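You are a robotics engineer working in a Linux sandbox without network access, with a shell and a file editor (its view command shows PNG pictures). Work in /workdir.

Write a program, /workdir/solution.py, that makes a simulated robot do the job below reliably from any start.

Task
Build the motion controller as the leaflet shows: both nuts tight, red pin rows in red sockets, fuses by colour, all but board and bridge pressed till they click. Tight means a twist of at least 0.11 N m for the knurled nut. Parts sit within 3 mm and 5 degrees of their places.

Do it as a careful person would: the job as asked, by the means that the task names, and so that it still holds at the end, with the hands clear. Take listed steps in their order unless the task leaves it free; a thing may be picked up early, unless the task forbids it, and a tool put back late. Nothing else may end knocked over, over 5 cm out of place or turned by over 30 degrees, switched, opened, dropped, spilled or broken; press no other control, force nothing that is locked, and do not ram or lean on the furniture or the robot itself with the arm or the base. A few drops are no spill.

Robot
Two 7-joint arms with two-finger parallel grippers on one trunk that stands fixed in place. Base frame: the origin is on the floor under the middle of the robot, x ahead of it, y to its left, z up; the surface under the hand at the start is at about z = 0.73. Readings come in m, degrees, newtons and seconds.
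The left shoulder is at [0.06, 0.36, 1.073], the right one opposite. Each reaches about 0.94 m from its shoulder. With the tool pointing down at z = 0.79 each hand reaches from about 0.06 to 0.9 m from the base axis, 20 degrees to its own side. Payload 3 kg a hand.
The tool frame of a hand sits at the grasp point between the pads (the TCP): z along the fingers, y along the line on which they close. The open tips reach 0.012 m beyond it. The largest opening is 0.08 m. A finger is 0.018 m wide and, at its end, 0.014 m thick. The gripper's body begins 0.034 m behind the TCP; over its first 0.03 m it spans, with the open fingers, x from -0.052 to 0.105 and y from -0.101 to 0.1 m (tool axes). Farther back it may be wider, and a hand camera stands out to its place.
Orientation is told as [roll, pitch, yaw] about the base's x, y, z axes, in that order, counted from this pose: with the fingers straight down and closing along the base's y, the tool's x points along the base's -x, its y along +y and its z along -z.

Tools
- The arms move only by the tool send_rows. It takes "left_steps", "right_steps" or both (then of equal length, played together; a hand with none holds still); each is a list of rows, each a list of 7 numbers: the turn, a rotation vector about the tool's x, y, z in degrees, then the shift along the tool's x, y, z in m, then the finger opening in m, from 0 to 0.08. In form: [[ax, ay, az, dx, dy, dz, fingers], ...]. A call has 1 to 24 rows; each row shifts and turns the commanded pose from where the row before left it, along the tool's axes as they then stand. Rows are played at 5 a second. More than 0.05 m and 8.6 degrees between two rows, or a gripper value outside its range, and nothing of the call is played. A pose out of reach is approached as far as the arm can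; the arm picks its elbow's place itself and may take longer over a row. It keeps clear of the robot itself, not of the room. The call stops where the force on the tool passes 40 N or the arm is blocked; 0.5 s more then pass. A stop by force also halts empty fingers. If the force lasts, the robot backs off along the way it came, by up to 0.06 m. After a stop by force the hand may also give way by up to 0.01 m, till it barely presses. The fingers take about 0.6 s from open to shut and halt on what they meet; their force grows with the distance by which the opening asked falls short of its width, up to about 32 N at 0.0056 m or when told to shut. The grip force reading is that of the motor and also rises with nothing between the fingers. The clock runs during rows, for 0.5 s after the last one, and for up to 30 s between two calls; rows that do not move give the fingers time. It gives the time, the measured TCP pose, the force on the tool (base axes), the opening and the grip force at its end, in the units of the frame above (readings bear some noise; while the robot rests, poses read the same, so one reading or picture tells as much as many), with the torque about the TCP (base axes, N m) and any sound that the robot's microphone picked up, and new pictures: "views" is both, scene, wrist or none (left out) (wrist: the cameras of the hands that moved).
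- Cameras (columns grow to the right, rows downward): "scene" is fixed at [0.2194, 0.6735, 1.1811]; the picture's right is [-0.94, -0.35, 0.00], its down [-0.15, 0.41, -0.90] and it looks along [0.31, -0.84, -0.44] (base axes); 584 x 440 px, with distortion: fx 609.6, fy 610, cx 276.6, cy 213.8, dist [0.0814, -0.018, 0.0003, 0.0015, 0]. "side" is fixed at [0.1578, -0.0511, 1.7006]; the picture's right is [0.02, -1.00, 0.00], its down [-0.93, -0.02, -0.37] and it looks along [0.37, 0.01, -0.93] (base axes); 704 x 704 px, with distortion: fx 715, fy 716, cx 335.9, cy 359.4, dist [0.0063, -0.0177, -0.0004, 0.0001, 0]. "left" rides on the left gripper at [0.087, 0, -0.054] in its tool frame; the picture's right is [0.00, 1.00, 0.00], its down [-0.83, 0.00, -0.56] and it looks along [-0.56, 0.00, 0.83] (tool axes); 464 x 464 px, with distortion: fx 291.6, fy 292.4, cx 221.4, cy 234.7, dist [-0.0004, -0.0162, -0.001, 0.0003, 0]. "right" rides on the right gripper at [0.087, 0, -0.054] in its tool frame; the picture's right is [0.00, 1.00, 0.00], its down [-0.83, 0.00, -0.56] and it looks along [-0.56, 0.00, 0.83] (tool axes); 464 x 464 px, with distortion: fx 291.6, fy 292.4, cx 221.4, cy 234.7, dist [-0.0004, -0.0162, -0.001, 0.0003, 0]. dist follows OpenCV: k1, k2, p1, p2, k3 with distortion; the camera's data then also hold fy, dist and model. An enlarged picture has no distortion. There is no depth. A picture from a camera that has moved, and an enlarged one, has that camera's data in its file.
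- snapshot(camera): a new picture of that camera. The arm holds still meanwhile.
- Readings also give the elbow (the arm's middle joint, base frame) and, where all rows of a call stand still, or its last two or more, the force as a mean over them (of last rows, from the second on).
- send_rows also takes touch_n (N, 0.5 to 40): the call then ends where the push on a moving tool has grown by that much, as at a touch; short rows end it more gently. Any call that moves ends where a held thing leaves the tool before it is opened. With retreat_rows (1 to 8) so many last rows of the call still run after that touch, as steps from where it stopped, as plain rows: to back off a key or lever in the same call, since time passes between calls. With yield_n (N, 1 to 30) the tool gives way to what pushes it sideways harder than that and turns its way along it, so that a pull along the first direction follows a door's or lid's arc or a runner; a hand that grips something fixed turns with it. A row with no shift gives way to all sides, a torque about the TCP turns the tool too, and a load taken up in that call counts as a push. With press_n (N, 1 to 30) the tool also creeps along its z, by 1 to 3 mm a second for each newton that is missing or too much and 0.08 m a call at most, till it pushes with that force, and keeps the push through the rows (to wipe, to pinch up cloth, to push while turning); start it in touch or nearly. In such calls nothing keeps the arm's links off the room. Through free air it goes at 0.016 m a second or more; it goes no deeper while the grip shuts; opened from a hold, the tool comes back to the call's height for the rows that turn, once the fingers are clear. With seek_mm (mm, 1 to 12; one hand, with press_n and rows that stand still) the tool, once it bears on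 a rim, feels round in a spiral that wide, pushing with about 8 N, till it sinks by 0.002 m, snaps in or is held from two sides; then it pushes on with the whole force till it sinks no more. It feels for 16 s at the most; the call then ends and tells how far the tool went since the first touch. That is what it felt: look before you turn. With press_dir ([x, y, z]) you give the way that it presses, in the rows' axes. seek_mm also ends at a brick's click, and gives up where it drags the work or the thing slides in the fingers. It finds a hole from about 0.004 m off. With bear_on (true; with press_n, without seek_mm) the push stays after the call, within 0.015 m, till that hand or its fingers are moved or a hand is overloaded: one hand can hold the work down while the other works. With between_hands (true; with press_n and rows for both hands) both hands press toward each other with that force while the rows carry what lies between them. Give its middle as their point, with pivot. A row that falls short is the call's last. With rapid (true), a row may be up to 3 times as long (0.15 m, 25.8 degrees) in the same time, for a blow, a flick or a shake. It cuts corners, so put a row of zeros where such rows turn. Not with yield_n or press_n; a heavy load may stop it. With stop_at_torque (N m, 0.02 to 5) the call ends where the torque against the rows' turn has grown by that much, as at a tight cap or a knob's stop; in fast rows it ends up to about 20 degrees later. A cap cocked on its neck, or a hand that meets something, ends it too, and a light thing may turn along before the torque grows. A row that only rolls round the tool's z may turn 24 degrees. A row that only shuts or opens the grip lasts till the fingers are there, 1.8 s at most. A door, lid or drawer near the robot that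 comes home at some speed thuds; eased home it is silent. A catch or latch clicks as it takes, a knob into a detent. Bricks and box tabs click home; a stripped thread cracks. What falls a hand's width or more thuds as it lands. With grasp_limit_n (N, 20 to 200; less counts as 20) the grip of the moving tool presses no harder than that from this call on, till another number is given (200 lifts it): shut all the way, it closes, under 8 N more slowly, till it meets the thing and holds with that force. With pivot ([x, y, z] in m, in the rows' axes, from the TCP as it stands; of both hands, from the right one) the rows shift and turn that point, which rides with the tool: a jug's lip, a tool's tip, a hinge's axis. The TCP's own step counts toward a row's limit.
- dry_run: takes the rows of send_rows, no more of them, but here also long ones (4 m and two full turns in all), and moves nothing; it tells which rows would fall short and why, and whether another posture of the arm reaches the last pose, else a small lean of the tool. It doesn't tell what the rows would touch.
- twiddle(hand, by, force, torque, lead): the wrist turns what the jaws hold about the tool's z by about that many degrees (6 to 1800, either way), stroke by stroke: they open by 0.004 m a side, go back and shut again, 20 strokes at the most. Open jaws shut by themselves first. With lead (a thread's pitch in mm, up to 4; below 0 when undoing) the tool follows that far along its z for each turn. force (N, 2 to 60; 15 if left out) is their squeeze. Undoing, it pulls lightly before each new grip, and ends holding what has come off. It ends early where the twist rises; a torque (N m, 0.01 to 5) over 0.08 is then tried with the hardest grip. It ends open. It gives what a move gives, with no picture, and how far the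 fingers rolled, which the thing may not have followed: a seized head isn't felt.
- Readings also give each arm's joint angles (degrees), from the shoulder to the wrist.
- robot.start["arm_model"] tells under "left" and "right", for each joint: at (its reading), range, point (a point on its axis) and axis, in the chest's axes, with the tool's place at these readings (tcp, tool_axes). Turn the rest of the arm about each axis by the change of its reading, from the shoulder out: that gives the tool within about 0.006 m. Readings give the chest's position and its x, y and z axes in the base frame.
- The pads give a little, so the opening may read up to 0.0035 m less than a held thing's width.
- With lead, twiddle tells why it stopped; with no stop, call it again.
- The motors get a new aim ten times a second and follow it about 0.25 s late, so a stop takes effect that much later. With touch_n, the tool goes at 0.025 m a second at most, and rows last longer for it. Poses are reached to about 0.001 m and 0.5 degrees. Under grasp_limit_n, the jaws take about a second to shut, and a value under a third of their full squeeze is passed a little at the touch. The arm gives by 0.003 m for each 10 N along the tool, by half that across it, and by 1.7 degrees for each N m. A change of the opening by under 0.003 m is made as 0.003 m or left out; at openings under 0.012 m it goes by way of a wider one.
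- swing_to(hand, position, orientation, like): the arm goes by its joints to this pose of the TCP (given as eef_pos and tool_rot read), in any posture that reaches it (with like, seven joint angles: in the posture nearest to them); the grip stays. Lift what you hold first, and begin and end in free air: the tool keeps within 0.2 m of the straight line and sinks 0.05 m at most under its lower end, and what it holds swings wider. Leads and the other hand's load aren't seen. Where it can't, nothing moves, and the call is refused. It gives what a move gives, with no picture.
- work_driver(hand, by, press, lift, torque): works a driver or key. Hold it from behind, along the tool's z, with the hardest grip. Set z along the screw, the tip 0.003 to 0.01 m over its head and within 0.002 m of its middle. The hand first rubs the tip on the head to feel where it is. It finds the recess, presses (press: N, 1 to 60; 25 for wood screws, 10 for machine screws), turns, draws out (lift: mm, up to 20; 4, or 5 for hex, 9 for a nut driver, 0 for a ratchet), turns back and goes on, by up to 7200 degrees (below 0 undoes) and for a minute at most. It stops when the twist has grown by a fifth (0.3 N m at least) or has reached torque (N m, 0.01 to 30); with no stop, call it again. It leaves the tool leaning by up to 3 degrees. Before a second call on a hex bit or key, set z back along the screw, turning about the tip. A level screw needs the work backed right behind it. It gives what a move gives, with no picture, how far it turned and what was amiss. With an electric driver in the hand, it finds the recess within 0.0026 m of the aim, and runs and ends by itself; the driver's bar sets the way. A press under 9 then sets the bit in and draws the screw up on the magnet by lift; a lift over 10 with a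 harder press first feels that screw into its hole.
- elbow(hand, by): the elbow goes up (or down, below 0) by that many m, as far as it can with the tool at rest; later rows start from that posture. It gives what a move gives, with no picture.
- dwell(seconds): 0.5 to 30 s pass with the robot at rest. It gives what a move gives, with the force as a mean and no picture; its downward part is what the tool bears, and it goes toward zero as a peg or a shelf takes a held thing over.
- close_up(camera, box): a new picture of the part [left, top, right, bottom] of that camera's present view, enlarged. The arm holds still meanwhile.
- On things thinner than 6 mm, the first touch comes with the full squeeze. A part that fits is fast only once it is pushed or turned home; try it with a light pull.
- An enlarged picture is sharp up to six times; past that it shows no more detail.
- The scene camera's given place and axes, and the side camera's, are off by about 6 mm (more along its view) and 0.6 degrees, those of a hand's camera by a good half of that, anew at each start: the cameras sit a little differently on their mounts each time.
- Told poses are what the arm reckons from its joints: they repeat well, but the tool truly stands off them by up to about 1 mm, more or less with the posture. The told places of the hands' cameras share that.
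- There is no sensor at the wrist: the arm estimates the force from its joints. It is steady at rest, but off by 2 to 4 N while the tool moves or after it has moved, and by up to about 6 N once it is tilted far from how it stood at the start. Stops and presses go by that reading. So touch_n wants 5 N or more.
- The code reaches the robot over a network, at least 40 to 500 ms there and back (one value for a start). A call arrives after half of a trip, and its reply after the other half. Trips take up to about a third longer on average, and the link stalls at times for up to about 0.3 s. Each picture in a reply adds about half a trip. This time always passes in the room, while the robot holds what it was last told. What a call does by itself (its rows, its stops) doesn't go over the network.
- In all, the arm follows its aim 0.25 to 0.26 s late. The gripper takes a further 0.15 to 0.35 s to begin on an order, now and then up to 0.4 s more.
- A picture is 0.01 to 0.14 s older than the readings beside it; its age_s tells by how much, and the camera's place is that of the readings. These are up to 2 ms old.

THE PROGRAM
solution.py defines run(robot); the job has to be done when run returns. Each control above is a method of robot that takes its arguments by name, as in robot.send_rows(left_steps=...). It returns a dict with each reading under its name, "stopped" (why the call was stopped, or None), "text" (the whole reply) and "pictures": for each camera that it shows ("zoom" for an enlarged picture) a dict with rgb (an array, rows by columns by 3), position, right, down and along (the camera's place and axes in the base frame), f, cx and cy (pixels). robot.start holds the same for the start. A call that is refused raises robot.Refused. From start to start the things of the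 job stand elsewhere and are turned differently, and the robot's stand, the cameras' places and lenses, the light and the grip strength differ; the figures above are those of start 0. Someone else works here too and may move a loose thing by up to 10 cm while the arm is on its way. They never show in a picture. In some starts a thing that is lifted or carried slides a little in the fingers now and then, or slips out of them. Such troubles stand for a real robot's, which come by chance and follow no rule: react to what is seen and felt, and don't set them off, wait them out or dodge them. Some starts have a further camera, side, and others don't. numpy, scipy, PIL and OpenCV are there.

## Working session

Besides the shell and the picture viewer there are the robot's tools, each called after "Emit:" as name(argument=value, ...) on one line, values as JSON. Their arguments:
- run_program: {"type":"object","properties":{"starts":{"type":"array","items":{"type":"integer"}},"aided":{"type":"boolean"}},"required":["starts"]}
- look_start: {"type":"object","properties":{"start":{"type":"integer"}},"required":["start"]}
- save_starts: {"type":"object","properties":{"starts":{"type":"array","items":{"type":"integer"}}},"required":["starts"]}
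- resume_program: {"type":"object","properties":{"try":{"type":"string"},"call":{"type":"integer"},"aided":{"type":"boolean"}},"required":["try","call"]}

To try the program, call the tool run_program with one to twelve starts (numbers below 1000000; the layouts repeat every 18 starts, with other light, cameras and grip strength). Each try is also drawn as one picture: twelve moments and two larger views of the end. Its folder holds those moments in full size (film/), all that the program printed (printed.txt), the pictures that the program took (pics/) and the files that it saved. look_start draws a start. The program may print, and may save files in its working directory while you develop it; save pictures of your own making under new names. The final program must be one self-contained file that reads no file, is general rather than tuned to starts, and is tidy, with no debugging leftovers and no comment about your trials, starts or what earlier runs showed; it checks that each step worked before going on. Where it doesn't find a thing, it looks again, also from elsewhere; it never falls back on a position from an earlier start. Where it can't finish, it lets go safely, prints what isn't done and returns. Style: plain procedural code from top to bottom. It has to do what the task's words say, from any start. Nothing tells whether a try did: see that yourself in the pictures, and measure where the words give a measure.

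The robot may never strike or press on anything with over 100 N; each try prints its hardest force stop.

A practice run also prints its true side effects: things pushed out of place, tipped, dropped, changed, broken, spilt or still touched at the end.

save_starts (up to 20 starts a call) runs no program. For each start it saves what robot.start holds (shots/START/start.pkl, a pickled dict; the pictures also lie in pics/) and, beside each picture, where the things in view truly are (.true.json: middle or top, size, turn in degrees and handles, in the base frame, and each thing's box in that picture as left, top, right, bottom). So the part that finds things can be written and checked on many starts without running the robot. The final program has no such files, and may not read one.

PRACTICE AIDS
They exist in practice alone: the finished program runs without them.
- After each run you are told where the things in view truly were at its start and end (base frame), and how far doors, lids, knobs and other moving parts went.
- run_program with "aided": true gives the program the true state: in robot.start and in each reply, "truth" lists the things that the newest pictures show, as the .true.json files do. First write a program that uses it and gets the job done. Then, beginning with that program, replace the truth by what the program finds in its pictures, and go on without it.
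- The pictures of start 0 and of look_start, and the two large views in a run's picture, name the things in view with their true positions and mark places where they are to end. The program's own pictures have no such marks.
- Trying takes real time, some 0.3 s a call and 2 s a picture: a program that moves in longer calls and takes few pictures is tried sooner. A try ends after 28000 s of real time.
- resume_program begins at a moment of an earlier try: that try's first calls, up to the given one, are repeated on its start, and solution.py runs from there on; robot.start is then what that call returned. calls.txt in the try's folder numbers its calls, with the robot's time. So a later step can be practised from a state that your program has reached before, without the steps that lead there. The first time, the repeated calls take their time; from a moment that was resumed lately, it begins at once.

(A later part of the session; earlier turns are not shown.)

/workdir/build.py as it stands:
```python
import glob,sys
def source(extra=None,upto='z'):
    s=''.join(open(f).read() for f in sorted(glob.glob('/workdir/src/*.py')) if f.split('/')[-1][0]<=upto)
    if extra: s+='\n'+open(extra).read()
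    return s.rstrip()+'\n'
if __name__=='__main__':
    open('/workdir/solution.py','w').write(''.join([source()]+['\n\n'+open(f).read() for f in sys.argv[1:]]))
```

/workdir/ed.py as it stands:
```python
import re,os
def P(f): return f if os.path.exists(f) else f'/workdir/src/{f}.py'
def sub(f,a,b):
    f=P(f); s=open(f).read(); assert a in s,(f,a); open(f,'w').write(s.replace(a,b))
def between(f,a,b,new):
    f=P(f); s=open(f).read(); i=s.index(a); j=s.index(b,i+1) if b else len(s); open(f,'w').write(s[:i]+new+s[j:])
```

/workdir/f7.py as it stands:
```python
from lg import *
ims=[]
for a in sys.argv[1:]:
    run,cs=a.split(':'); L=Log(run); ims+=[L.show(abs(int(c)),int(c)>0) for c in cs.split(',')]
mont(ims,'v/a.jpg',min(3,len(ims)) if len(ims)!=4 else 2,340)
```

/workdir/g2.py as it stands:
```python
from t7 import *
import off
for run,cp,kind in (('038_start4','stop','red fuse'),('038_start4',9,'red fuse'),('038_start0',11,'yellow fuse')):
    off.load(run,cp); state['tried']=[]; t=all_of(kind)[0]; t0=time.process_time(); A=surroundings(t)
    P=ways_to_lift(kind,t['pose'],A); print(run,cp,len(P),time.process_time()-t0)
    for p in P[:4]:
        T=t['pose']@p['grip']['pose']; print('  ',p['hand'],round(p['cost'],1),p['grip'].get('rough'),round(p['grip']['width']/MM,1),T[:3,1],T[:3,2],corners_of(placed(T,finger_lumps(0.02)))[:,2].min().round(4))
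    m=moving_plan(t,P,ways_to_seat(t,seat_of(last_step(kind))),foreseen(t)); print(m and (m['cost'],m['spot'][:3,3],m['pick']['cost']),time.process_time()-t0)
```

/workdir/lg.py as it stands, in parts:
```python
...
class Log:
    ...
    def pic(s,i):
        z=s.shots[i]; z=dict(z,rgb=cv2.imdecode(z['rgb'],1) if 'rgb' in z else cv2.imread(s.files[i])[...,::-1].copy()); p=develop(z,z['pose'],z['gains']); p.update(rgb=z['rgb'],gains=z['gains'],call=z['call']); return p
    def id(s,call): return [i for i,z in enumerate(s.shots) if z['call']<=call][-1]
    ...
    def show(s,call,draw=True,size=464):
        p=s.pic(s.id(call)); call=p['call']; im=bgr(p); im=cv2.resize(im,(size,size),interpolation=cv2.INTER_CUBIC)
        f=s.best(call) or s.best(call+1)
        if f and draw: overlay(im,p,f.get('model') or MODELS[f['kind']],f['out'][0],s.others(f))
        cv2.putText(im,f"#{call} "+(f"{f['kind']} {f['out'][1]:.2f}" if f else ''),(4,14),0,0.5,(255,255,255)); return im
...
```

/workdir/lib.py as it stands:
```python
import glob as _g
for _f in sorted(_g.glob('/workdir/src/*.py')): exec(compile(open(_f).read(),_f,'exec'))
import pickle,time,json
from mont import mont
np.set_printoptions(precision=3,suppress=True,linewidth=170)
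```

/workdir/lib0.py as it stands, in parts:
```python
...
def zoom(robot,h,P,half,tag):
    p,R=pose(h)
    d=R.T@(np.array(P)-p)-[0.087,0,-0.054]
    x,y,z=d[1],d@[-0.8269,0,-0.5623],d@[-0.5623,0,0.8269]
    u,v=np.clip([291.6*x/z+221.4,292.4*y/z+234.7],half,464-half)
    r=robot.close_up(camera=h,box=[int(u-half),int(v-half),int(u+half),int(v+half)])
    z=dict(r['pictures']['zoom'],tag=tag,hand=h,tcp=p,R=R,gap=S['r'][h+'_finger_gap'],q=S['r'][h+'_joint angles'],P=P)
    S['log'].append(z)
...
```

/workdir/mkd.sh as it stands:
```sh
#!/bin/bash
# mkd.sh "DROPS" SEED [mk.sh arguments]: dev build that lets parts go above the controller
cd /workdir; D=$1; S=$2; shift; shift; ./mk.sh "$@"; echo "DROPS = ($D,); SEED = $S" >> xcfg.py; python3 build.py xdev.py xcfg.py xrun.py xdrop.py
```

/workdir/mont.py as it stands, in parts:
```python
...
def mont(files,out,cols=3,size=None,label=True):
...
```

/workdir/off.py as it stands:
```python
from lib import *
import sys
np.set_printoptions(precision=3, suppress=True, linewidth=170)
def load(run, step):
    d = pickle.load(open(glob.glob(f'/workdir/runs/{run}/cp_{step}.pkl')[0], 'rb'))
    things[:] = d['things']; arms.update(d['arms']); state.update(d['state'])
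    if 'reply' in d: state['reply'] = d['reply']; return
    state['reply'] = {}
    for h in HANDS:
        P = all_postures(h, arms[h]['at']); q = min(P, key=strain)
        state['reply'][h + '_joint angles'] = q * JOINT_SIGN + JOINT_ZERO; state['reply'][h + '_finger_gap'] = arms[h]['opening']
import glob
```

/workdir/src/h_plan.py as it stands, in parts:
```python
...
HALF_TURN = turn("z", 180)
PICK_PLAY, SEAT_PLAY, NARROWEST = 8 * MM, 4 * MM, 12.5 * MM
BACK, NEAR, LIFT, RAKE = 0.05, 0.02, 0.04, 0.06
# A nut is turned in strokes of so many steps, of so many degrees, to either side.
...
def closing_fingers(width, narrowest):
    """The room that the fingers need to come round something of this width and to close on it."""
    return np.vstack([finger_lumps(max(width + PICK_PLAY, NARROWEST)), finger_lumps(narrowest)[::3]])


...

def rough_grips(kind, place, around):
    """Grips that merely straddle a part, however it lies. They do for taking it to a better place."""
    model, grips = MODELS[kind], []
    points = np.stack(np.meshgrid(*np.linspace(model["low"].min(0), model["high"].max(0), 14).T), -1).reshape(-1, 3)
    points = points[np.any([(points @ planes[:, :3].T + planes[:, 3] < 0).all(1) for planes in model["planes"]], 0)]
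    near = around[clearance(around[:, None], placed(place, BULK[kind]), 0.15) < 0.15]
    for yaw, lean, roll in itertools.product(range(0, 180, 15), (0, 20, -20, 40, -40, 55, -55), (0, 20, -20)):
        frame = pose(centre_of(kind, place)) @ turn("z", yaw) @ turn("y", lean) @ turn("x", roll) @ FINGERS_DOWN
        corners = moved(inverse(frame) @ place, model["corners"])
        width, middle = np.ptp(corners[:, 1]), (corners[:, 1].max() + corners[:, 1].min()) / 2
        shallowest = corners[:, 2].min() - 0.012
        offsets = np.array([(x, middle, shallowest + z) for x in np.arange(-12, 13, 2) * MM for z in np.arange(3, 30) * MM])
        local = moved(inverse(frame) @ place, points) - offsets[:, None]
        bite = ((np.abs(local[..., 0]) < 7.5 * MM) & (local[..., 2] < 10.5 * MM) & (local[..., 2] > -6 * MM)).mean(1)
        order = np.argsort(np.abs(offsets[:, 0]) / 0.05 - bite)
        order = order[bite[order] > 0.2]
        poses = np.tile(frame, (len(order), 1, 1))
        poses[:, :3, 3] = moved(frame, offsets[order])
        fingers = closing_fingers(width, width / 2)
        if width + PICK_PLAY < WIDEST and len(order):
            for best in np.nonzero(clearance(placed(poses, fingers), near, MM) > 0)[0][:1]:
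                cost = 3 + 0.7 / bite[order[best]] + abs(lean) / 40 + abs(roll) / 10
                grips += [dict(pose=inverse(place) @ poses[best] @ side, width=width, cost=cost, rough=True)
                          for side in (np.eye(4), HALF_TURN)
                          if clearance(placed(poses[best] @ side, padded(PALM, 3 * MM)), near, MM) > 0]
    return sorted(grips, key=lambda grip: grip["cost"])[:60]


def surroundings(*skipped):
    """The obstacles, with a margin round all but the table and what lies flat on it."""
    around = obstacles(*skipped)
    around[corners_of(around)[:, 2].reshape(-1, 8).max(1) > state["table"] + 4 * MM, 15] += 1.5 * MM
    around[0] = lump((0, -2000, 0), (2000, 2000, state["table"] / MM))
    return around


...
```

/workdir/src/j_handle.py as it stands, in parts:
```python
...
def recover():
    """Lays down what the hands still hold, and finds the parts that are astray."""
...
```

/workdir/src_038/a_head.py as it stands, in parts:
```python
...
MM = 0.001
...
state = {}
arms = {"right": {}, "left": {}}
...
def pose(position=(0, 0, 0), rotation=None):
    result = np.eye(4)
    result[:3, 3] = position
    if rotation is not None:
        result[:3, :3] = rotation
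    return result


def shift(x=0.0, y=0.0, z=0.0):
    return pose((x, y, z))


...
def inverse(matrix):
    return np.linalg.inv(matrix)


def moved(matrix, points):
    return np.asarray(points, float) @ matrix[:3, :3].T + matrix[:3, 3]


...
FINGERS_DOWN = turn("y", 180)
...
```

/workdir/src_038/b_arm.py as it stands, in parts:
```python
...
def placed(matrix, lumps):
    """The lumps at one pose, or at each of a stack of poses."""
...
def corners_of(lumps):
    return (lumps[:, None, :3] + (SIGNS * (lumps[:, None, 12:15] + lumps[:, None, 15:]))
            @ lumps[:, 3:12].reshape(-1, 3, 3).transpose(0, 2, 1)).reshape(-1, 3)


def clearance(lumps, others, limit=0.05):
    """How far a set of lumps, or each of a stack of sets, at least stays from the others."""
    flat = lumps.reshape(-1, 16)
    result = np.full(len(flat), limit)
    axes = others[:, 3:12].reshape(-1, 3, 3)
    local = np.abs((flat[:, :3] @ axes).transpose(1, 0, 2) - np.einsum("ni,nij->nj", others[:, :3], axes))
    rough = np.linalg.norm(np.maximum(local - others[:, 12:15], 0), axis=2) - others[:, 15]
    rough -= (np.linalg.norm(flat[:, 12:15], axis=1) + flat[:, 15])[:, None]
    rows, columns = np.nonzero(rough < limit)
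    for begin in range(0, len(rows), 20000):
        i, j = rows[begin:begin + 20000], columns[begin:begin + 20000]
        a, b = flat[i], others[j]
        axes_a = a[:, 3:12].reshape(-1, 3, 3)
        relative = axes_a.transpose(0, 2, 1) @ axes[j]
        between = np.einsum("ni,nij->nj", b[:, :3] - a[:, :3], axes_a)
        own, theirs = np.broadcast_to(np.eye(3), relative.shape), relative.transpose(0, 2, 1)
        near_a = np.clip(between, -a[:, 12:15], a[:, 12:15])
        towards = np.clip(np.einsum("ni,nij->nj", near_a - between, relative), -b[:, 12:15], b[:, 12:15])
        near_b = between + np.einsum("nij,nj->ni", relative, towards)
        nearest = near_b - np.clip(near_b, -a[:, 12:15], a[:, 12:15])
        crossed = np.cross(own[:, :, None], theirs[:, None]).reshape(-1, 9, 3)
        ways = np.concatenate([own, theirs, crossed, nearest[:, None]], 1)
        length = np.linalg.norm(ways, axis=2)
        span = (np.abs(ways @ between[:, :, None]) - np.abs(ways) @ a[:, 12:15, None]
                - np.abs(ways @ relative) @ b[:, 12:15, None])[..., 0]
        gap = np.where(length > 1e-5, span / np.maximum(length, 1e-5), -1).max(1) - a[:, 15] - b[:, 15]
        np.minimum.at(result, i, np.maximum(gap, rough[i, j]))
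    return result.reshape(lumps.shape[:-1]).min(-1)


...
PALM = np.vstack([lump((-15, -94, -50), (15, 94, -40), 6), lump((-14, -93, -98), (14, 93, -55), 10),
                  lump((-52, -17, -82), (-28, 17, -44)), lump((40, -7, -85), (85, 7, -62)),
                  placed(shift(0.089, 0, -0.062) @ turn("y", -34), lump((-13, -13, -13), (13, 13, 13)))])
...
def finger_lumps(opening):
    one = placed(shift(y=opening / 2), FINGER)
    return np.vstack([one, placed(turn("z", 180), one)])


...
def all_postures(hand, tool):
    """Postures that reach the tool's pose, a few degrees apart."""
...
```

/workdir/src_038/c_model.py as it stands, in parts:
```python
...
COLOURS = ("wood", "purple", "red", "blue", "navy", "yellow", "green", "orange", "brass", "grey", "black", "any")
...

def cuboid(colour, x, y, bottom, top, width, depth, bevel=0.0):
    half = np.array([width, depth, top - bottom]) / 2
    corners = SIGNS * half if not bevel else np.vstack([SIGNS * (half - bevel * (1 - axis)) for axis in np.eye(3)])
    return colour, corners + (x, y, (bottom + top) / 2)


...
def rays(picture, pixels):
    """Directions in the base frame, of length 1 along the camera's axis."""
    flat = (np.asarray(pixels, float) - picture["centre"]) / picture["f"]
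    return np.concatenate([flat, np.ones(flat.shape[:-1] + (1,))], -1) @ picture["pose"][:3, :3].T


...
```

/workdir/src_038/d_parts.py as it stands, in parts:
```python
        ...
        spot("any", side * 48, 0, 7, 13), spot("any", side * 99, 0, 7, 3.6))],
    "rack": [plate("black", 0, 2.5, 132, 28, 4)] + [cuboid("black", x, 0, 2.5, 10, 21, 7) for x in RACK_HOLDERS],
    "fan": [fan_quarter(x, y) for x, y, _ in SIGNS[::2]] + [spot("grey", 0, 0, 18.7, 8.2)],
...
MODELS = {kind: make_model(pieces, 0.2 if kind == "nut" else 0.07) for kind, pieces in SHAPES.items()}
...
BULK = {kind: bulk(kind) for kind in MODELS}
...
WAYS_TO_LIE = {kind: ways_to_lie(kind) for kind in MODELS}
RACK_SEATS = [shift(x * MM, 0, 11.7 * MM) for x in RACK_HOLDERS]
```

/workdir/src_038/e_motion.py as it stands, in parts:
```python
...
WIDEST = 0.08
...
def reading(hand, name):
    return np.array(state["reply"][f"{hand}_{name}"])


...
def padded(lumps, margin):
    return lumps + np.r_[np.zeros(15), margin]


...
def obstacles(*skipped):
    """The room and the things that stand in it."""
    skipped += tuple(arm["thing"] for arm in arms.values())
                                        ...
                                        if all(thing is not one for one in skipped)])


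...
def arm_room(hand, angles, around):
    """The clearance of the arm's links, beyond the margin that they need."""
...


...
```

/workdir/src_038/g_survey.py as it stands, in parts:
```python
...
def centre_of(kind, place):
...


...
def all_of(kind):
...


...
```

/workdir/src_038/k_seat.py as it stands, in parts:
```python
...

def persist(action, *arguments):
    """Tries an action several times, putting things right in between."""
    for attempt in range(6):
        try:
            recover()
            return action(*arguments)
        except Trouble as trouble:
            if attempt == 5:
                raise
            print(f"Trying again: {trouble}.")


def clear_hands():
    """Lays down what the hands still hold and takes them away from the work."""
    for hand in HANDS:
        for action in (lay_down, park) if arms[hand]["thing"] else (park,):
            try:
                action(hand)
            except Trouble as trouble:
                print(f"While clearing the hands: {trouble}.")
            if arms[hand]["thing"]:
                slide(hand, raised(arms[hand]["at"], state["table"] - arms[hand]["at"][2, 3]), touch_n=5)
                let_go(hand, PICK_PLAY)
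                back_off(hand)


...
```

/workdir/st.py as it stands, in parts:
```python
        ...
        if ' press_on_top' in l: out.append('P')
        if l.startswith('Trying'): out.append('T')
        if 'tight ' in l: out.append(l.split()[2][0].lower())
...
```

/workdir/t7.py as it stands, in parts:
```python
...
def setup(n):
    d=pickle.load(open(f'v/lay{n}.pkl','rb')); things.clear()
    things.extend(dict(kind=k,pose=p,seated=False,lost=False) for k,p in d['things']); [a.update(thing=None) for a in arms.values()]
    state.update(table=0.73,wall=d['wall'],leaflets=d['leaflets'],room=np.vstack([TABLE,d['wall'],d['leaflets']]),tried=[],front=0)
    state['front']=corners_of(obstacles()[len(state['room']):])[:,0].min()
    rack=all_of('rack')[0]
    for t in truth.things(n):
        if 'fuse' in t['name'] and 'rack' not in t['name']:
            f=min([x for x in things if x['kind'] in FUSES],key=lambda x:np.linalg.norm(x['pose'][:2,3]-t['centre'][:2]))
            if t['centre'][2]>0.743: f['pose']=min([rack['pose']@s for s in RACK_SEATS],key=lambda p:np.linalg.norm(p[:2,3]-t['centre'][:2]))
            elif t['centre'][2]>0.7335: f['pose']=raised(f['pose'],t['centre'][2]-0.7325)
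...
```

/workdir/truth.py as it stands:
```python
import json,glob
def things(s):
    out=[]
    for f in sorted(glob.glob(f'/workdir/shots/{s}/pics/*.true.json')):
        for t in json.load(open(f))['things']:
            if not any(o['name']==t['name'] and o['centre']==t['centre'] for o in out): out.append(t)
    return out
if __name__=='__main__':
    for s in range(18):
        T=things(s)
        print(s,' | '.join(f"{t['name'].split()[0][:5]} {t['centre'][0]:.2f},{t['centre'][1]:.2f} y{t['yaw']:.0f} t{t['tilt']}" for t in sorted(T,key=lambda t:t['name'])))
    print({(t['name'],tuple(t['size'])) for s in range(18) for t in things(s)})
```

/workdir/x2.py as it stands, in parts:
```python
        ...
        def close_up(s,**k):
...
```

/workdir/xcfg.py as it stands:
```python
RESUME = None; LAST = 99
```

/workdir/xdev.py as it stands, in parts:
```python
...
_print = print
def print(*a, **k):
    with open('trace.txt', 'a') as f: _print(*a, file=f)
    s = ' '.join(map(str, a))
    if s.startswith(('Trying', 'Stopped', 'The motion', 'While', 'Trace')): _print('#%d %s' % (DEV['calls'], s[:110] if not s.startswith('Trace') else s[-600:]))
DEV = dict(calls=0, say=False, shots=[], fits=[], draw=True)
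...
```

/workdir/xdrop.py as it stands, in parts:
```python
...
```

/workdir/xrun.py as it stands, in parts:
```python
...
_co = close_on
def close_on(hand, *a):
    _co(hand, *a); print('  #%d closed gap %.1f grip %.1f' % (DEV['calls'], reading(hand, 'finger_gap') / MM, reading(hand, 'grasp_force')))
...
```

```bash
cd /workdir; export OMP_NUM_THREADS=1; python3 - <<'E'
from off import *
load('038_start4','stop'); state['tried']=[]; t=all_of('red fuse')[0]; A=surroundings(t); kind=t['kind']; c=centre_of(kind,t['pose'])
near=A[clearance(A[:,None],placed(t['pose'],BULK[kind]),0.25)<0.25]
R=[(y,l,r) for y in range(0,360,5) for l in range(-70,71,5) for r in range(-25,26,5)]
F=np.tile(np.eye(4),(len(R),1,1)); F[:,:3,:3]=Rotation.from_euler('ZYX',R,degrees=True).as_matrix()@FINGERS_DOWN[:3,:3]; F[:,:3,3]=c-0.008*F[:,:3,2]
t0=time.time()
g=clearance(placed(F,padded(PALM,3*MM)),near,0.02); print(time.time()-t0)
for i in np.argsort(-g)[:25]:
    P=all_postures('right',F[i]); print(R[i],g[i].round(4),len(P),len(P) and arm_room('right',P,A).max().round(3))
print(corners_of(state['leaflets'])[:,:2].reshape(-1,8,2).min(1)[18:30], corners_of(state['wall'])[:,1].max())
E
```

```text
1.0787570476531982
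(255, -25, 20) -0.0003 65 0.03
(255, -20, 20) -0.0018 63 0.03
(260, -25, 20) -0.0024 69 0.03
(260, -20, 20) -0.0025 50 0.03
(255, -20, 15) -0.003 43 0.03
(260, -20, 15) -0.0033 44 0.03
(265, -20, 15) -0.0036 46 0.03
(250, -20, 20) -0.0037 64 0.03
(255, -25, 15) -0.004 44 0.03
(265, -20, 10) -0.004 43 0.03
(265, -20, 20) -0.0042 68 0.03
(260, -20, 10) -0.0043 39 0.03
(255, -20, 10) -0.0044 39 0.03
(245, -15, 25) -0.0051 88 0.03
(250, -15, 25) -0.0051 117 0.03
(265, -25, 20) -0.0051 72 0.03
(260, -20, 5) -0.0054 40 0.03
(265, -20, 0) -0.0056 40 0.025
(260, -25, 15) -0.0062 44 0.03
(270, -20, 15) -0.0063 48 0.027
(270, -20, -15) -0.0063 35 -0.012
(255, -15, 25) -0.0063 133 0.028
(250, -15, 20) -0.0064 65 0.029
(260, -20, 25) -0.0064 128 0.03
(265, -20, 25) -0.0064 86 0.029
[[ 0.922 -0.533]
 [ 0.908 -0.523]
 [ 0.892 -0.513]
 [ 0.874 -0.503]
 [ 0.874 -0.493]
 [ 0.842 -0.483]
 [ 0.786 -0.473]
 [ 0.732 -0.463]
 [ 0.67  -0.453]
 [ 0.654 -0.443]
 [ 0.654 -0.433]
 [ 0.654 -0.423]] -0.5359999999999997
```

```bash
cd /workdir; export OMP_NUM_THREADS=1; cat > p9.py <<'E'
from ed import *
between('h_plan','def rough_grips(','def surroundings(','''def rough_grips(kind, place, around):
    """Grips that merely straddle a part, however it lies. They do for taking it to a better place."""
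    model, grips = MODELS[kind], []
    points = np.stack(np.meshgrid(*np.linspace(model["low"].min(0), model["high"].max(0), 14).T), -1).reshape(-1, 3)
    points = points[np.any([(points @ planes[:, :3].T + planes[:, 3] < 0).all(1) for planes in model["planes"]], 0)]
    near = around[clearance(around[:, None], placed(place, BULK[kind]), 0.15) < 0.15]
    palm = padded(PALM, 3 * MM)
    turns = np.array(list(itertools.product(range(0, 360, 10), range(-54, 55, 9), (0, 10, -10, 20, -20))))
    frames = np.tile(pose(centre_of(kind, place)), (len(turns), 1, 1))
    frames[:, :3, :3] = Rotation.from_euler("ZYX", turns, degrees=True).as_matrix() @ FINGERS_DOWN[:3, :3]
    costs = 3 + np.abs(turns) @ (0, 1 / 40, 1 / 10)
    order = np.argsort(costs)
    order = order[clearance(placed(frames[order] @ shift(z=-0.01), palm), near, MM) > -6 * MM]
    for frame, cost in zip(frames[order], costs[order]):
        corners = moved(inverse(frame) @ place, model["corners"])
        low, high = corners.min(0), corners.max(0)
        width = high[1] - low[1]
        offsets = np.array([(x * MM, low[1] + width / 2, low[2] + z * MM) for x in range(-12, 13, 2) for z in range(-9, 16)])
        local = moved(inverse(frame) @ place, points) - offsets[:, None]
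        bite = (np.abs(local[..., [0, 2]] - (0, 2.2 * MM)) < (7.5 * MM, 8.3 * MM)).all(2).mean(1)
        best = np.argsort(np.abs(offsets[:, 0]) / 0.05 - bite)
        best = best[(bite[best] > 0.2) & (width + PICK_PLAY < WIDEST)]
        poses = np.tile(frame, (len(best), 1, 1))
        poses[:, :3, 3] = moved(frame, offsets[best])
        fitting = clearance(placed(poses, np.vstack([closing_fingers(width, width / 2), palm])), near, MM) > 0
        grips += [dict(pose=inverse(place) @ tool, width=width, cost=cost + 0.7 / share, rough=True)
                  for tool, share in zip(poses[fitting][:1], bite[best][fitting])]
        if len(grips) == 80:
            break
    return grips


''')
sub('h_plan','''state["table"] + 4 * MM, 15] += 1.5 * MM
''','''state["table"] + 4 * MM, 15] += state["margin"]
    around[:len(state["room"]), 15] += 2 * (state["margin"] - MARGIN)
''')
sub('h_plan','''BACK, NEAR, LIFT, RAKE''','''MARGIN = 1.5 * MM
BACK, NEAR, LIFT, RAKE''')
sub('k_seat','''    """Tries an action several times, putting things right in between."""
    for attempt in range(6):
''','''    """Tries an action several times, putting things right in between; at last also where room is scarce."""
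    for attempt in range(7):
        state["margin"] = MARGIN if attempt < 3 else 0.0
''')
sub('k_seat','attempt == 5','attempt == 6')
sub('c_model','''def cuboid(''','''def cuboid(''')
sub('b_arm','''    flat = lumps.reshape(-1, 16)
''','''    flat = lumps.reshape(-1, 16)
''')
sub('off.py',"state.update(d['state'])","state.update(d['state']); state.setdefault('margin',MARGIN); state.setdefault('front',0.33)")
sub('t7.py',"tried=[],front=0","tried=[],front=0,margin=MARGIN")
E
python3 p9.py; sed -i "s/state\['tried'\]=\[\];/state['tried']=[]; state['margin']=0 if cp=='stop' else MARGIN;/" g2.py; python3 g2.py
```

```text
038_start4 stop 1 0.41932780299999994
   right 7.8 True 25.3 [ 0.985 -0.174 -0.   ] [-0.054 -0.304 -0.951] 0.7301
(np.float64(20.41430457026503), array([0.501, 0.083, 0.732]), np.float64(7.825363034419826)) 3.444124259
038_start4 9 1 0.139960737
   right 4.7 True 19.5 [-0.654  0.756  0.035] [-0.023  0.026 -0.999] 0.7306
(np.float64(15.081878660651718), array([0.423, 0.062, 0.732]), np.float64(4.698195996795163)) 3.2962462850000005
038_start0 11 7 0.6453366459999996
   right 1.3 False 18.4 [-0.021  1.    -0.002] [-0.008 -0.002 -1.   ] 0.7422
   right 1.4 False 18.4 [-0.021  1.    -0.002] [ 0.251  0.003 -0.968] 0.7412
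   right 1.5 False 18.4 [-0.021  1.    -0.002] [-0.266 -0.007 -0.964] 0.7411
   right 1.9 False 18.4 [ 0.021 -1.     0.002] [ 0.251  0.003 -0.968] 0.7412
(np.float64(13.855491937889685), array([0.467, 0.057, 0.732]), np.float64(1.4322425114339978)) 4.600940919
```

```bash
cd /workdir; ./mkd.sh "12,15,16,18,19" 1 038_start0 11
```

```text
CHECKPOINT 11 call 523 time 930.7
```

Emit:
resume_program(try="038_start0", call=523)

```text
start 0: the program ran to its end; ended at 1144 s after 149 calls; force stops 0; side effects: none; picture: runs/039_start0/film.png
truly, at the start (base frame, m): power supply middle [0.503, -0.131, 0.755], turned -90.0 degrees; control board middle [0.603, 0.095, 0.742], turned -70.0 degrees; fan bridge middle [0.383, -0.11, 0.736], turned 91.0 degrees; stepper driver middle [0.442, 0.121, 0.737], turned -56.0 degrees; stepper driver middle [0.569, 0.26, 0.737], turned -10.0 degrees; stepper driver middle [0.469, 0.238, 0.737], turned -176.0 degrees; stepper driver middle [0.38, 0.204, 0.737], turned -178.0 degrees; stepper driver middle [0.423, 0.058, 0.737], turned 23.0 degrees; stepper driver middle [0.385, 0.156, 0.737], turned 66.0 degrees; radio module middle [0.392, -0.346, 0.738], turned 6.0 degrees; ten amp fuse middle [0.579, -0.39, 0.733], turned -101.0 degrees; fifteen amp fuse middle [0.621, -0.211, 0.733], turned 50.0 degrees; twenty amp fuse middle [0.665, -0.327, 0.745], turned -89.0 degrees; terminal block middle [0.488, -0.268, 0.736], turned 58.0 degrees; terminal block middle [0.671, -0.121, 0.736], turned 108.0 degrees; terminal block middle [0.61, -0.091, 0.736], turned -112.0 degrees
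truly, at the end (base frame, m): power supply middle [0.502, -0.132, 0.755], turned -91.0 degrees; control board middle [0.505, -0.132, 0.782], turned -91.0 degrees; fan bridge middle [0.383, -0.11, 0.736], turned 91.0 degrees; stepper driver middle [0.536, -0.12, 0.787], turned -91.0 degrees; stepper driver middle [0.536, -0.192, 0.787], turned -91.0 degrees; stepper driver middle [0.537, -0.096, 0.787], turned -91.0 degrees; stepper driver middle [0.537, -0.072, 0.787], turned -91.0 degrees; stepper driver middle [0.536, -0.144, 0.787], turned -90.0 degrees; stepper driver middle [0.536, -0.168, 0.787], turned -91.0 degrees; radio module middle [0.392, -0.346, 0.738], turned 6.0 degrees; ten amp fuse middle [0.502, -0.082, 0.785], turned 89.0 degrees; fifteen amp fuse middle [0.502, -0.106, 0.785], turned 90.0 degrees; twenty amp fuse middle [0.665, -0.326, 0.745], turned -89.0 degrees; terminal block middle [0.488, -0.268, 0.736], turned 58.0 degrees; terminal block middle [0.671, -0.121, 0.736], turned 108.0 degrees; terminal block middle [0.61, -0.091, 0.736], turned -112.0 degrees
#532 Trying again: the fingers missed the yellow fuse.
#555 Trying again: the fingers missed the yellow fuse.
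#578 Trying again: the fingers missed the yellow fuse.
#601 Trying again: the fingers missed the yellow fuse.
#624 Trying again: the fingers missed the yellow fuse.
#647 Trying again: the fingers missed the yellow fuse.
#670 Stopped: the fingers missed the yellow fuse.
```

```bash
cd /workdir; export OMP_NUM_THREADS=1; head -12 runs/039_start0/trace.txt | cut -c1-160; python3 - <<'E'
from off import *
for cp in ('r532','r555','r578'):
    load('039_start0',cp); h,T=state['tried'][-1]; print(T[:3,3], T[:3,2], corners_of(placed(T,finger_lumps(0.02)))[:,2].min(), all_of('yellow fuse')[0]['pose'][:3,3], arms['right']['opening'])
E
sed -i 's/^def close_on(hand, \*a):/def close_on(hand, *a):\n    print("  #%d closing at" % DEV["calls"], arms[hand]["at"][:3, 3].round(4).tolist())/' xdev.py; cat >> xdev.py <<'E'
_sf = set_fingers
def set_fingers(hand, opening):
    g = _sf(hand, opening)
    if opening == 0: print('  #%d shut gap %.1f grip %.1f' % (DEV['calls'], g / MM, reading(hand, 'grasp_force')))
    return g
E
cat > xq.py <<'E'
def run(robot):
    r = robot.start
    _print({k: v for k, v in r.items() if k.startswith('right_')})
    robot.close_up(camera='right', box=[120, 150, 330, 360])
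    robot.snapshot(camera='scene')
E
python3 build.py xdev.py xq.py
```

```text
#523 t=931 cpu=1 relocate yellow fuse at [0.6662, -0.3267, 0.7428] up 1.00
#523 t=931 cpu=7 pick yellow fuse at [0.6662, -0.3267, 0.7428] up 1.00 right cost 1.4 w 18.4
  #526 measure_loose right [  -0.1    0.     0.     0.3   -1.4 -179.9] 0.92
  #528 measure_loose right [-0.1 -0.4 -0.4  0.1  0.1 -0. ] 0.72
#532 TROUBLE in pick: the fingers missed the yellow fuse
#532 TROUBLE in relocate: the fingers missed the yellow fuse
Trying again: the fingers missed the yellow fuse.
CHECKPOINT r532 call 532 time 946.4
#532 t=946 cpu=7 find_again yellow fuse at [0.6665, -0.3268, 0.7425] up 1.00
#542 t=954 cpu=8 measure_anew yellow fuse at [0.6665, -0.3268, 0.7425] up 1.00
  #546 measure_anew right [ 1.6  1.6 -2.3  0.1 -0.2 -0.4] 0.45
  #546 measure_anew right [  5.4 -16.  -15.6 -87.   14.1 -14.4] 0.03
[ 0.664 -0.327  0.755] [ 0.251  0.003 -0.968] 0.7411790359950833 [ 0.667 -0.327  0.742] 0.026400000000000003
[ 0.665 -0.326  0.754] [ 0.262  0.005 -0.965] 0.7404036669437454 [ 0.667 -0.326  0.743] 0.026400000000000003
[ 0.668 -0.326  0.755] [-0.262 -0.006 -0.965] 0.7408426059373141 [ 0.666 -0.326  0.742] 0.026400000000000003
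```

Emit:
resume_program(try="039_start0", call=530)

```text
start 0: the program ran to its end; ended at 944 s after 2 calls; force stops 0; side effects: ctl fuse rack is still touched; picture: runs/040_start0/film.png
truly, at the start (base frame, m): power supply middle [0.503, -0.131, 0.755], turned -90.0 degrees; control board middle [0.603, 0.095, 0.742], turned -70.0 degrees; fan bridge middle [0.383, -0.11, 0.736], turned 91.0 degrees; stepper driver middle [0.442, 0.121, 0.737], turned -56.0 degrees; stepper driver middle [0.569, 0.26, 0.737], turned -10.0 degrees; stepper driver middle [0.469, 0.238, 0.737], turned -176.0 degrees; stepper driver middle [0.38, 0.204, 0.737], turned -178.0 degrees; stepper driver middle [0.423, 0.058, 0.737], turned 23.0 degrees; stepper driver middle [0.385, 0.156, 0.737], turned 66.0 degrees; radio module middle [0.392, -0.346, 0.738], turned 6.0 degrees; ten amp fuse middle [0.579, -0.39, 0.733], turned -101.0 degrees; fifteen amp fuse middle [0.621, -0.211, 0.733], turned 50.0 degrees; twenty amp fuse middle [0.665, -0.327, 0.745], turned -89.0 degrees; terminal block middle [0.488, -0.268, 0.736], turned 58.0 degrees; terminal block middle [0.671, -0.121, 0.736], turned 108.0 degrees; terminal block middle [0.61, -0.091, 0.736], turned -112.0 degrees
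truly, at the end (base frame, m): power supply middle [0.502, -0.132, 0.755], turned -91.0 degrees; control board middle [0.505, -0.132, 0.782], turned -91.0 degrees; fan bridge middle [0.383, -0.11, 0.736], turned 91.0 degrees; stepper driver middle [0.536, -0.12, 0.787], turned -91.0 degrees; stepper driver middle [0.536, -0.192, 0.787], turned -91.0 degrees; stepper driver middle [0.537, -0.096, 0.787], turned -91.0 degrees; stepper driver middle [0.537, -0.072, 0.787], turned -91.0 degrees; stepper driver middle [0.536, -0.144, 0.787], turned -90.0 degrees; stepper driver middle [0.536, -0.168, 0.787], turned -91.0 degrees; radio module middle [0.392, -0.346, 0.738], turned 6.0 degrees; ten amp fuse middle [0.502, -0.082, 0.785], turned 89.0 degrees; fifteen amp fuse middle [0.502, -0.106, 0.785], turned 90.0 degrees; twenty amp fuse middle [0.665, -0.327, 0.745], turned -89.0 degrees; terminal block middle [0.671, -0.121, 0.736], turned 108.0 degrees; terminal block middle [0.61, -0.091, 0.736], turned -112.0 degrees; knurled nut middle [0.502, -0.051, 0.779], turned -98.0 degrees
{'right_eef_pos': [0.6632, -0.3273, 0.7544], 'right_tool_rot': [0.3, -15.4, 1.1], 'right_force': [-0.9, -1.0, 0.7], 'right_mean force': [-0.94, -1.09, 0.67], 'right_wrist_torque': [-0.02, -0.21, 0.13], 'right_finger_gap': 0.0209, 'right_grasp_force': 31.7, 'right_joint angles': [5.9, 38.9, -1.8, 122.2, 7.0, 3.6, -3.4], 'right_elbow': [0.3209, -0.3351, 1.267]}
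```

```bash
cd /workdir; ls runs/040_start0/pics | tail -3; python3 - <<'E'
import cv2,glob
f=sorted(glob.glob('runs/040_start0/pics/*zoom.png'))[-1]; im=cv2.imread(f); cv2.imwrite('v/a.jpg',cv2.resize(cv2.convertScaleAbs(im,alpha=1.8,beta=15),(700,700),interpolation=cv2.INTER_CUBIC))
import truth,json
for t in truth.things(0):
    if 'rack' in t['name'] or 'twenty' in t['name']: print(t)
E
```

```text
582_zoom.png
583_scene.json
583_scene.png
{'name': 'twenty amp fuse', 'centre': [0.665, -0.327, 0.745], 'size': [0.019, 0.006, 0.02], 'yaw': -89.0, 'tilt': 0, 'foot_top_z': [0.735, 0.755], 'box': [-28, 257, -21, 265]}
```

View /workdir/v/a.jpg

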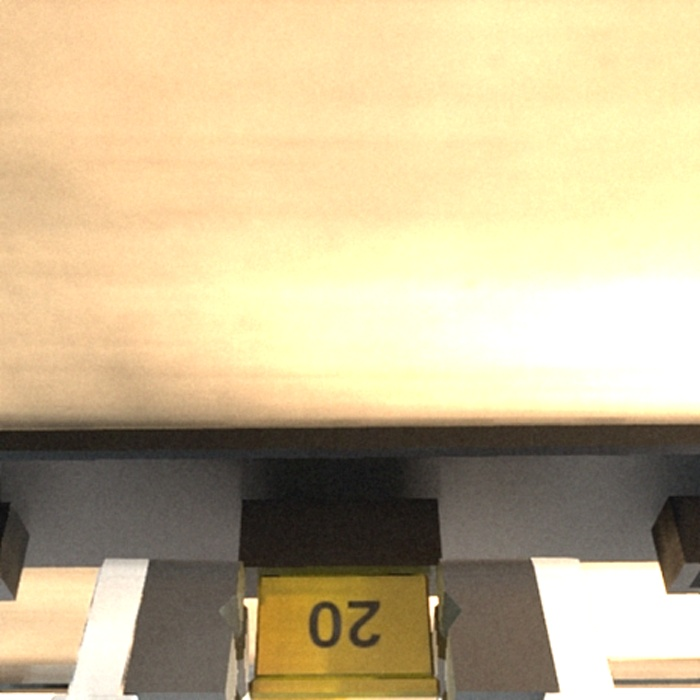

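```bash
cd /workdir; export OMP_NUM_THREADS=1; python3 - <<'E'
from ed import *
sub('d_parts','cuboid("black", x, 0, 2.5, 10, 21, 7)','cuboid("black", x, 0, 2.5, 12, 21.4, 7)')
sub('d_parts','shift(x * MM, 0, 11.7 * MM)','shift(x * MM, 0, 12 * MM)')
between('k_seat','def persist(','def clear_hands(','''def persist(action, *arguments):
    """Tries an action several times, putting things right in between and keeping more or less clear of obstacles."""
    for share in (1, 1, 1, 0, 2, 0, 1):
        state["margin"] = share * MARGIN
        try:
            recover()
            return action(*arguments)
        except Trouble as trouble:
            last = trouble
            print(f"That did not work: {trouble}.")
    raise last


''')
sub('xdev.py',"s.startswith(('Trying',","s.startswith(('That did',")
sub('st.py',"l.startswith('Trying')","l.startswith(('Trying','That did'))")
E
python3 g2.py | tail -6; ./mkd.sh "12,15,16,18,19" 1 038_start0 11
```

```text
038_start0 11 7 0.74209323
   right 1.5 False 18.4 [-0.021  1.    -0.002] [-0.008 -0.002 -1.   ] 0.7442
   right 1.7 False 18.4 [-0.021  1.    -0.002] [ 0.251  0.003 -0.968] 0.7431
   right 1.8 False 18.4 [-0.021  1.    -0.002] [-0.266 -0.007 -0.964] 0.743
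   right 2.1 False 18.4 [ 0.021 -1.     0.002] [ 0.251  0.003 -0.968] 0.7431
(np.float64(13.638085812673253), array([0.467, 0.057, 0.732]), np.float64(1.6528856273232821)) 5.900779505000001
CHECKPOINT 11 call 523 time 930.7
```

Emit:
resume_program(try="038_start0", call=523)

```text
start 0: the program ran to its end; ended at 1093 s after 103 calls; force stops 0; side effects: none; picture: runs/041_start0/film.png
truly, at the start (base frame, m): power supply middle [0.503, -0.131, 0.755], turned -90.0 degrees; control board middle [0.603, 0.095, 0.742], turned -70.0 degrees; fan bridge middle [0.383, -0.11, 0.736], turned 91.0 degrees; stepper driver middle [0.442, 0.121, 0.737], turned -56.0 degrees; stepper driver middle [0.569, 0.26, 0.737], turned -10.0 degrees; stepper driver middle [0.469, 0.238, 0.737], turned -176.0 degrees; stepper driver middle [0.38, 0.204, 0.737], turned -178.0 degrees; stepper driver middle [0.423, 0.058, 0.737], turned 23.0 degrees; stepper driver middle [0.385, 0.156, 0.737], turned 66.0 degrees; radio module middle [0.392, -0.346, 0.738], turned 6.0 degrees; ten amp fuse middle [0.579, -0.39, 0.733], turned -101.0 degrees; fifteen amp fuse middle [0.621, -0.211, 0.733], turned 50.0 degrees; twenty amp fuse middle [0.665, -0.327, 0.745], turned -89.0 degrees; terminal block middle [0.488, -0.268, 0.736], turned 58.0 degrees; terminal block middle [0.671, -0.121, 0.736], turned 108.0 degrees; terminal block middle [0.61, -0.091, 0.736], turned -112.0 degrees
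truly, at the end (base frame, m): power supply middle [0.502, -0.132, 0.755], turned -91.0 degrees; control board middle [0.505, -0.132, 0.782], turned -91.0 degrees; fan bridge middle [0.383, -0.11, 0.736], turned 91.0 degrees; stepper driver middle [0.536, -0.12, 0.787], turned -91.0 degrees; stepper driver middle [0.536, -0.192, 0.787], turned -91.0 degrees; stepper driver middle [0.537, -0.096, 0.787], turned -91.0 degrees; stepper driver middle [0.537, -0.072, 0.787], turned -91.0 degrees; stepper driver middle [0.536, -0.144, 0.787], turned -90.0 degrees; stepper driver middle [0.536, -0.168, 0.787], turned -91.0 degrees; radio module middle [0.392, -0.346, 0.738], turned 6.0 degrees; ten amp fuse middle [0.502, -0.082, 0.785], turned 89.0 degrees; fifteen amp fuse middle [0.502, -0.106, 0.785], turned 90.0 degrees; twenty amp fuse middle [0.501, -0.162, 0.785], turned -91.0 degrees; terminal block middle [0.488, -0.268, 0.736], turned 58.0 degrees; terminal block middle [0.484, -0.08, 0.784], turned -91.0 degrees; terminal block middle [0.61, -0.091, 0.736], turned -112.0 degrees
#611 That did not work: the block has left the hand.
#625 That did not work: no hand reaches the seat of the block.
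#625 That did not work: no hand reaches the seat of the block.
#625 That did not work: no hand reaches the seat of the block.
#625 That did not work: no hand reaches the seat of the block.
#625 That did not work: no hand reaches the seat of the block.
#625 That did not work: no hand reaches the seat of the block.
#625 Stopped: no hand reaches the seat of the block.
```

```bash
cd /workdir; export OMP_NUM_THREADS=1; awk '/CHECKPOINT 12 /{f=1} f' runs/041_start0/trace.txt | grep -v "That did\|CHECKP" | tail -42 | cut -c1-150; python3 f7.py 041_start0:-614,-619,623,625
```

```text
#583 t=1025 cpu=14 pick block at [0.6688, -0.1223, 0.7365] up 0.00 left cost 1.5 w 17.0
  #587 measure_loose left [-0.3 -0.2 -2.3  0.   0.6 -0.1] 1.00
  #589 measure_loose left [ 0.1  0.1 -0.1  0.1 -0.3  0. ] 0.59
  #591 shut gap 16.1 grip 31.7
  #591 closed gap 16.1 grip 31.7
  #593 measure_held left [ 0.1  0.2  0.1  0.3 -0.1 -0. ] 0.96
  #593 measure_held left [ 0.1  0.2  0.1  0.4 -0.1 -0. ] 0.97
#593 t=1038 cpu=15 pass_over left
  #595 measure_held left [ 0.  -0.1  0.  -0.1 -0.1  0.1] 0.97
  #595 measure_held left [-0.  -0.1  0.1 -0.2 -0.1  0.1] 0.97
  #598 pass_over right [ 1.1  1.2  0.  -0.7 -0.2  0.1] 0.91
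  #600 pass_over right [-0.8  0.2 -0.9  0.4  0.3  0. ] 0.56
  #602 shut gap 12.1 grip 31.9
  #602 closed gap 12.1 grip 31.9
  #606 measure_held right [ 0.  -0.   0.3 -0.4 -0.4 -0.1] 0.79
  #606 measure_held right [ 0.1 -0.   0.4 -0.5 -0.7 -0.1] 0.79
#606 t=1060 cpu=16 enter 12 block right
#608 DROP block
  #610 shut gap 0.0 grip 24.1
#611 TROUBLE in enter: the block has left the hand
#612 t=1070 cpu=16 find_again block at [0.468, -0.0762, 0.7379] up 1.00
#621 t=1079 cpu=16 measure_anew block at [0.468, -0.0762, 0.7379] up 1.00
  #625 measure_anew right [ 2.1  0.   0.2 -1.3 -8.8 -0.2] 0.30
  #625 measure_anew right [  0.    0.  -48.5   0.    0.    0. ] 0.00
  #625 measure_anew right [  0.   -3.6 -49.9 -90.    0.    0. ] 0.00
  #625 measure_anew right [ -3.6   0.  -47.9   0.   90.    0. ] 0.00
  #625 measure_anew right [  0.    3.6 -49.9  90.    0.    0. ] 0.00
  #625 measure_anew right [  3.6   0.  -47.9   0.  -90.    0. ] 0.00
  #625 measure_anew right [  0.    0.  -41.3   0.  180.    0. ] 0.00
  #625 measure_anew right [  2.2   0.7  -5.4  -0.1   0.1 -90.8] 0.85
  #625 measure_anew right [ 2.2  0.7 -5.4  0.1  0.1 89.2] 0.85
  #625 measure_anew right [   1.9    0.     7.4 -125.2 -127.4   -8.3] 0.44
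  #625 measure_anew right [   1.9    0.     7.4 -124.6  122.4    1.8] 0.44
  #625 measure_anew right [  1.4   1.7   8.3 126.5 120.7  -0.2] 0.46
  #625 measure_anew right [   1.4    1.7    8.3  124.  -130.     8.1] 0.46
  #625 measure_anew right [ -1.1  -4.2   6.1 -18.  130.5  54. ] 0.23
  #625 measure_anew right [ -1.1   5.6   6.2  18.8 130.9 -54.4] 0.24
  #625 measure_anew right [   0.5   -3.9    6.6 -126.9   -8.2  -21.1] 0.33
  #625 measure_anew right [  0.6   5.3   6.6  10.8 147.3 -70.8] 0.28
Stopped: no hand reaches the seat of the block.
```

View /workdir/v/a.jpg

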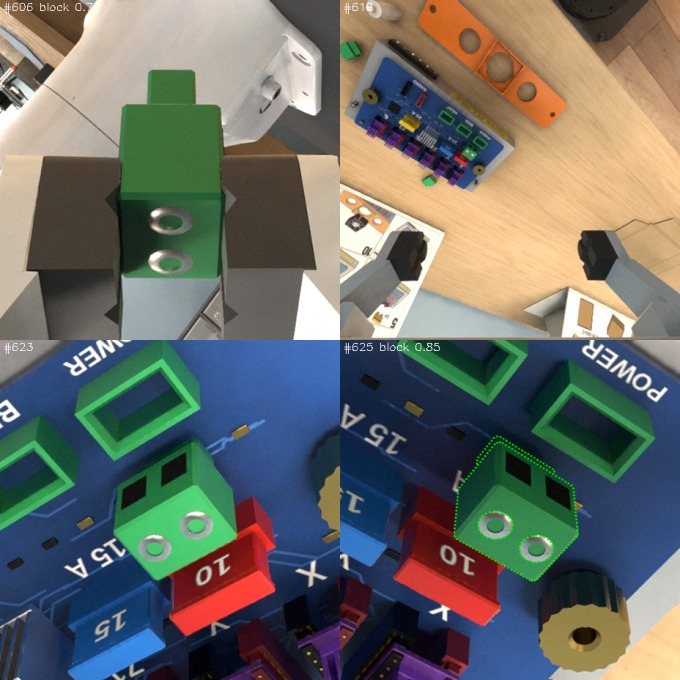

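```bash
cd /workdir; export OMP_NUM_THREADS=1; for f in runs/03[2-9]*/trace.txt; do awk '/ pick /{b=($0 ~ /pick block/)} b && /measure_loose/ && /1[67][0-9]\./{print FILENAME, $0}' $f; done | head; grep -c "pick block" runs/03[2-9]*/trace.txt | awk -F: '{s+=$2} END{print s}'; grep -n '"block"' src_036/d_parts.py src_032/d_parts.py src_023/*.py | cut -c1-220 | head -12; python3 - <<'E'
from lg import *
L=Log('041_start0'); ims=[L.show(c,False,464) for c in (587,593,598,623)]
mont(ims,'v/a.jpg',2,464)
E
```

```text
36
src_036/d_parts.py:66:    "block": [cuboid("green", 0, 0, 0, 15, 17, 13, 0.64), cuboid("green", 0, 0, -7.9, 0, 13.6, 6.8, 0.5)]
src_036/d_parts.py:93:         "driver": (6, "purple"), "block": (3, "green"), "red fuse": (1, "red"), "blue fuse": (1, "blue"),
src_036/d_parts.py:99:LYING = {"driver": turn("y", 103) @ turn("z", 180), "block": turn("x", 90), **dict.fromkeys(FUSES, turn("x", 88))}
src_036/d_parts.py:105:    *(("block", (x, y, 19.1)) for x, y in BLOCK_SOCKETS), ("radio", (*RADIO_SOCKET, 18.1)),
src_032/d_parts.py:64:    "block": [cuboid("green", 0, 0, 0, 15, 17, 13, 0.64), cuboid("green", 0, 0, -7.9, 0, 13.6, 6.8, 0.5)]
src_032/d_parts.py:91:         "driver": (6, "purple"), "block": (3, "green"), "red fuse": (1, "red"), "blue fuse": (1, "blue"),
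src_032/d_parts.py:97:LYING = {"driver": turn("y", 103) @ turn("z", 180), "block": turn("x", 90), **dict.fromkeys(FUSES, turn("x", 88))}
src_032/d_parts.py:103:    *(("block", (x, y, 19.1)) for x, y in BLOCK_SOCKETS), ("radio", (*RADIO_SOCKET, 18.1)),
src_023/d_parts.py:64:    "block": [cuboid("green", 0, 0, 0, 15, 17, 13, 0.64), cuboid("green", 0, 0, -7.9, 0, 13.6, 6.8, 0.5)]
src_023/d_parts.py:91:         "driver": (6, "purple"), "block": (3, "green"), "red fuse": (1, "red"), "blue fuse": (1, "blue"),
src_023/d_parts.py:97:LYING = {"driver": turn("y", 103) @ turn("z", 180), "block": turn("x", 90), **dict.fromkeys(FUSES, turn("x", 88))}
src_023/d_parts.py:103:    *(("block", (x, y, 19.1)) for x, y in BLOCK_SOCKETS), ("radio", (*RADIO_SOCKET, 18.1)),
```

View /workdir/v/a.jpg

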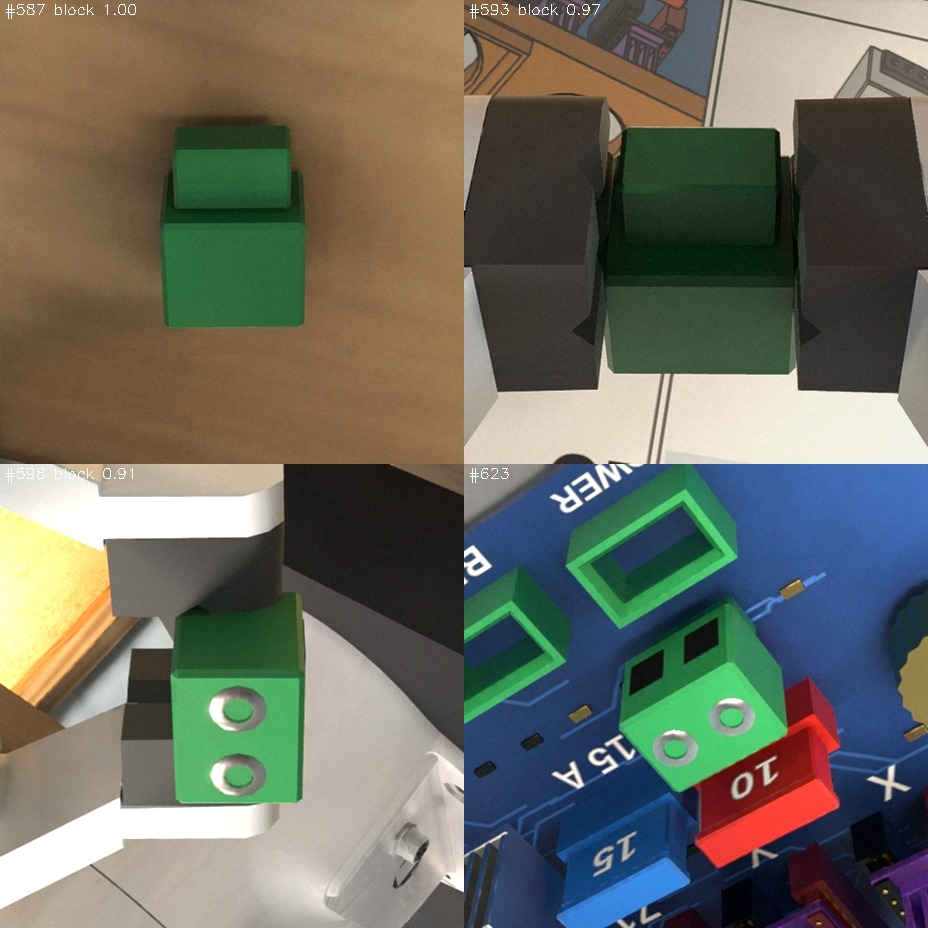

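```bash
cd /workdir; export OMP_NUM_THREADS=1; python3 - <<'E'
from lg import *
L=Log('041_start0'); f=L.best(625); P=f['out'][0]; print(P)
for c in (623,625):
    p=L.pic(L.id(c)); m=np.uint8(p['shares'][COLOURS.index('black')]>127)
    n,lab,st,ce=cv2.connectedComponentsWithStats(m)
    Q=P if moved(inverse(P),p['pose'][:3,3])[1]<0 else P@HALF_TURN
    eye=moved(inverse(Q),p['pose'][:3,3])
    for i in range(1,n):
        v,u=np.nonzero(lab==i); w=rays(p,np.c_[u,v])@Q[:3,:3]; X=(eye+w*((-0.0065-eye[1])/w[:,1:2]))/MM
        if len(u)>200 and abs(X[:,0]).max()<9 and 0<X[:,2].mean()<15: print(c,np.percentile(X[:,[0,2]],[1,99],axis=0).T.round(2).tolist())
E
```

```text
[[-0.014  1.     0.002  0.485]
 [-1.    -0.014 -0.    -0.079]
 [-0.    -0.003  1.     0.781]
 [ 0.     0.     0.     1.   ]]
623 [[-6.55, -1.82], [3.16, 8.98]]
623 [[1.81, 6.57], [3.21, 9.08]]
625 [[1.69, 6.6], [2.75, 8.9]]
625 [[-6.69, -1.79], [2.77, 8.87]]
```

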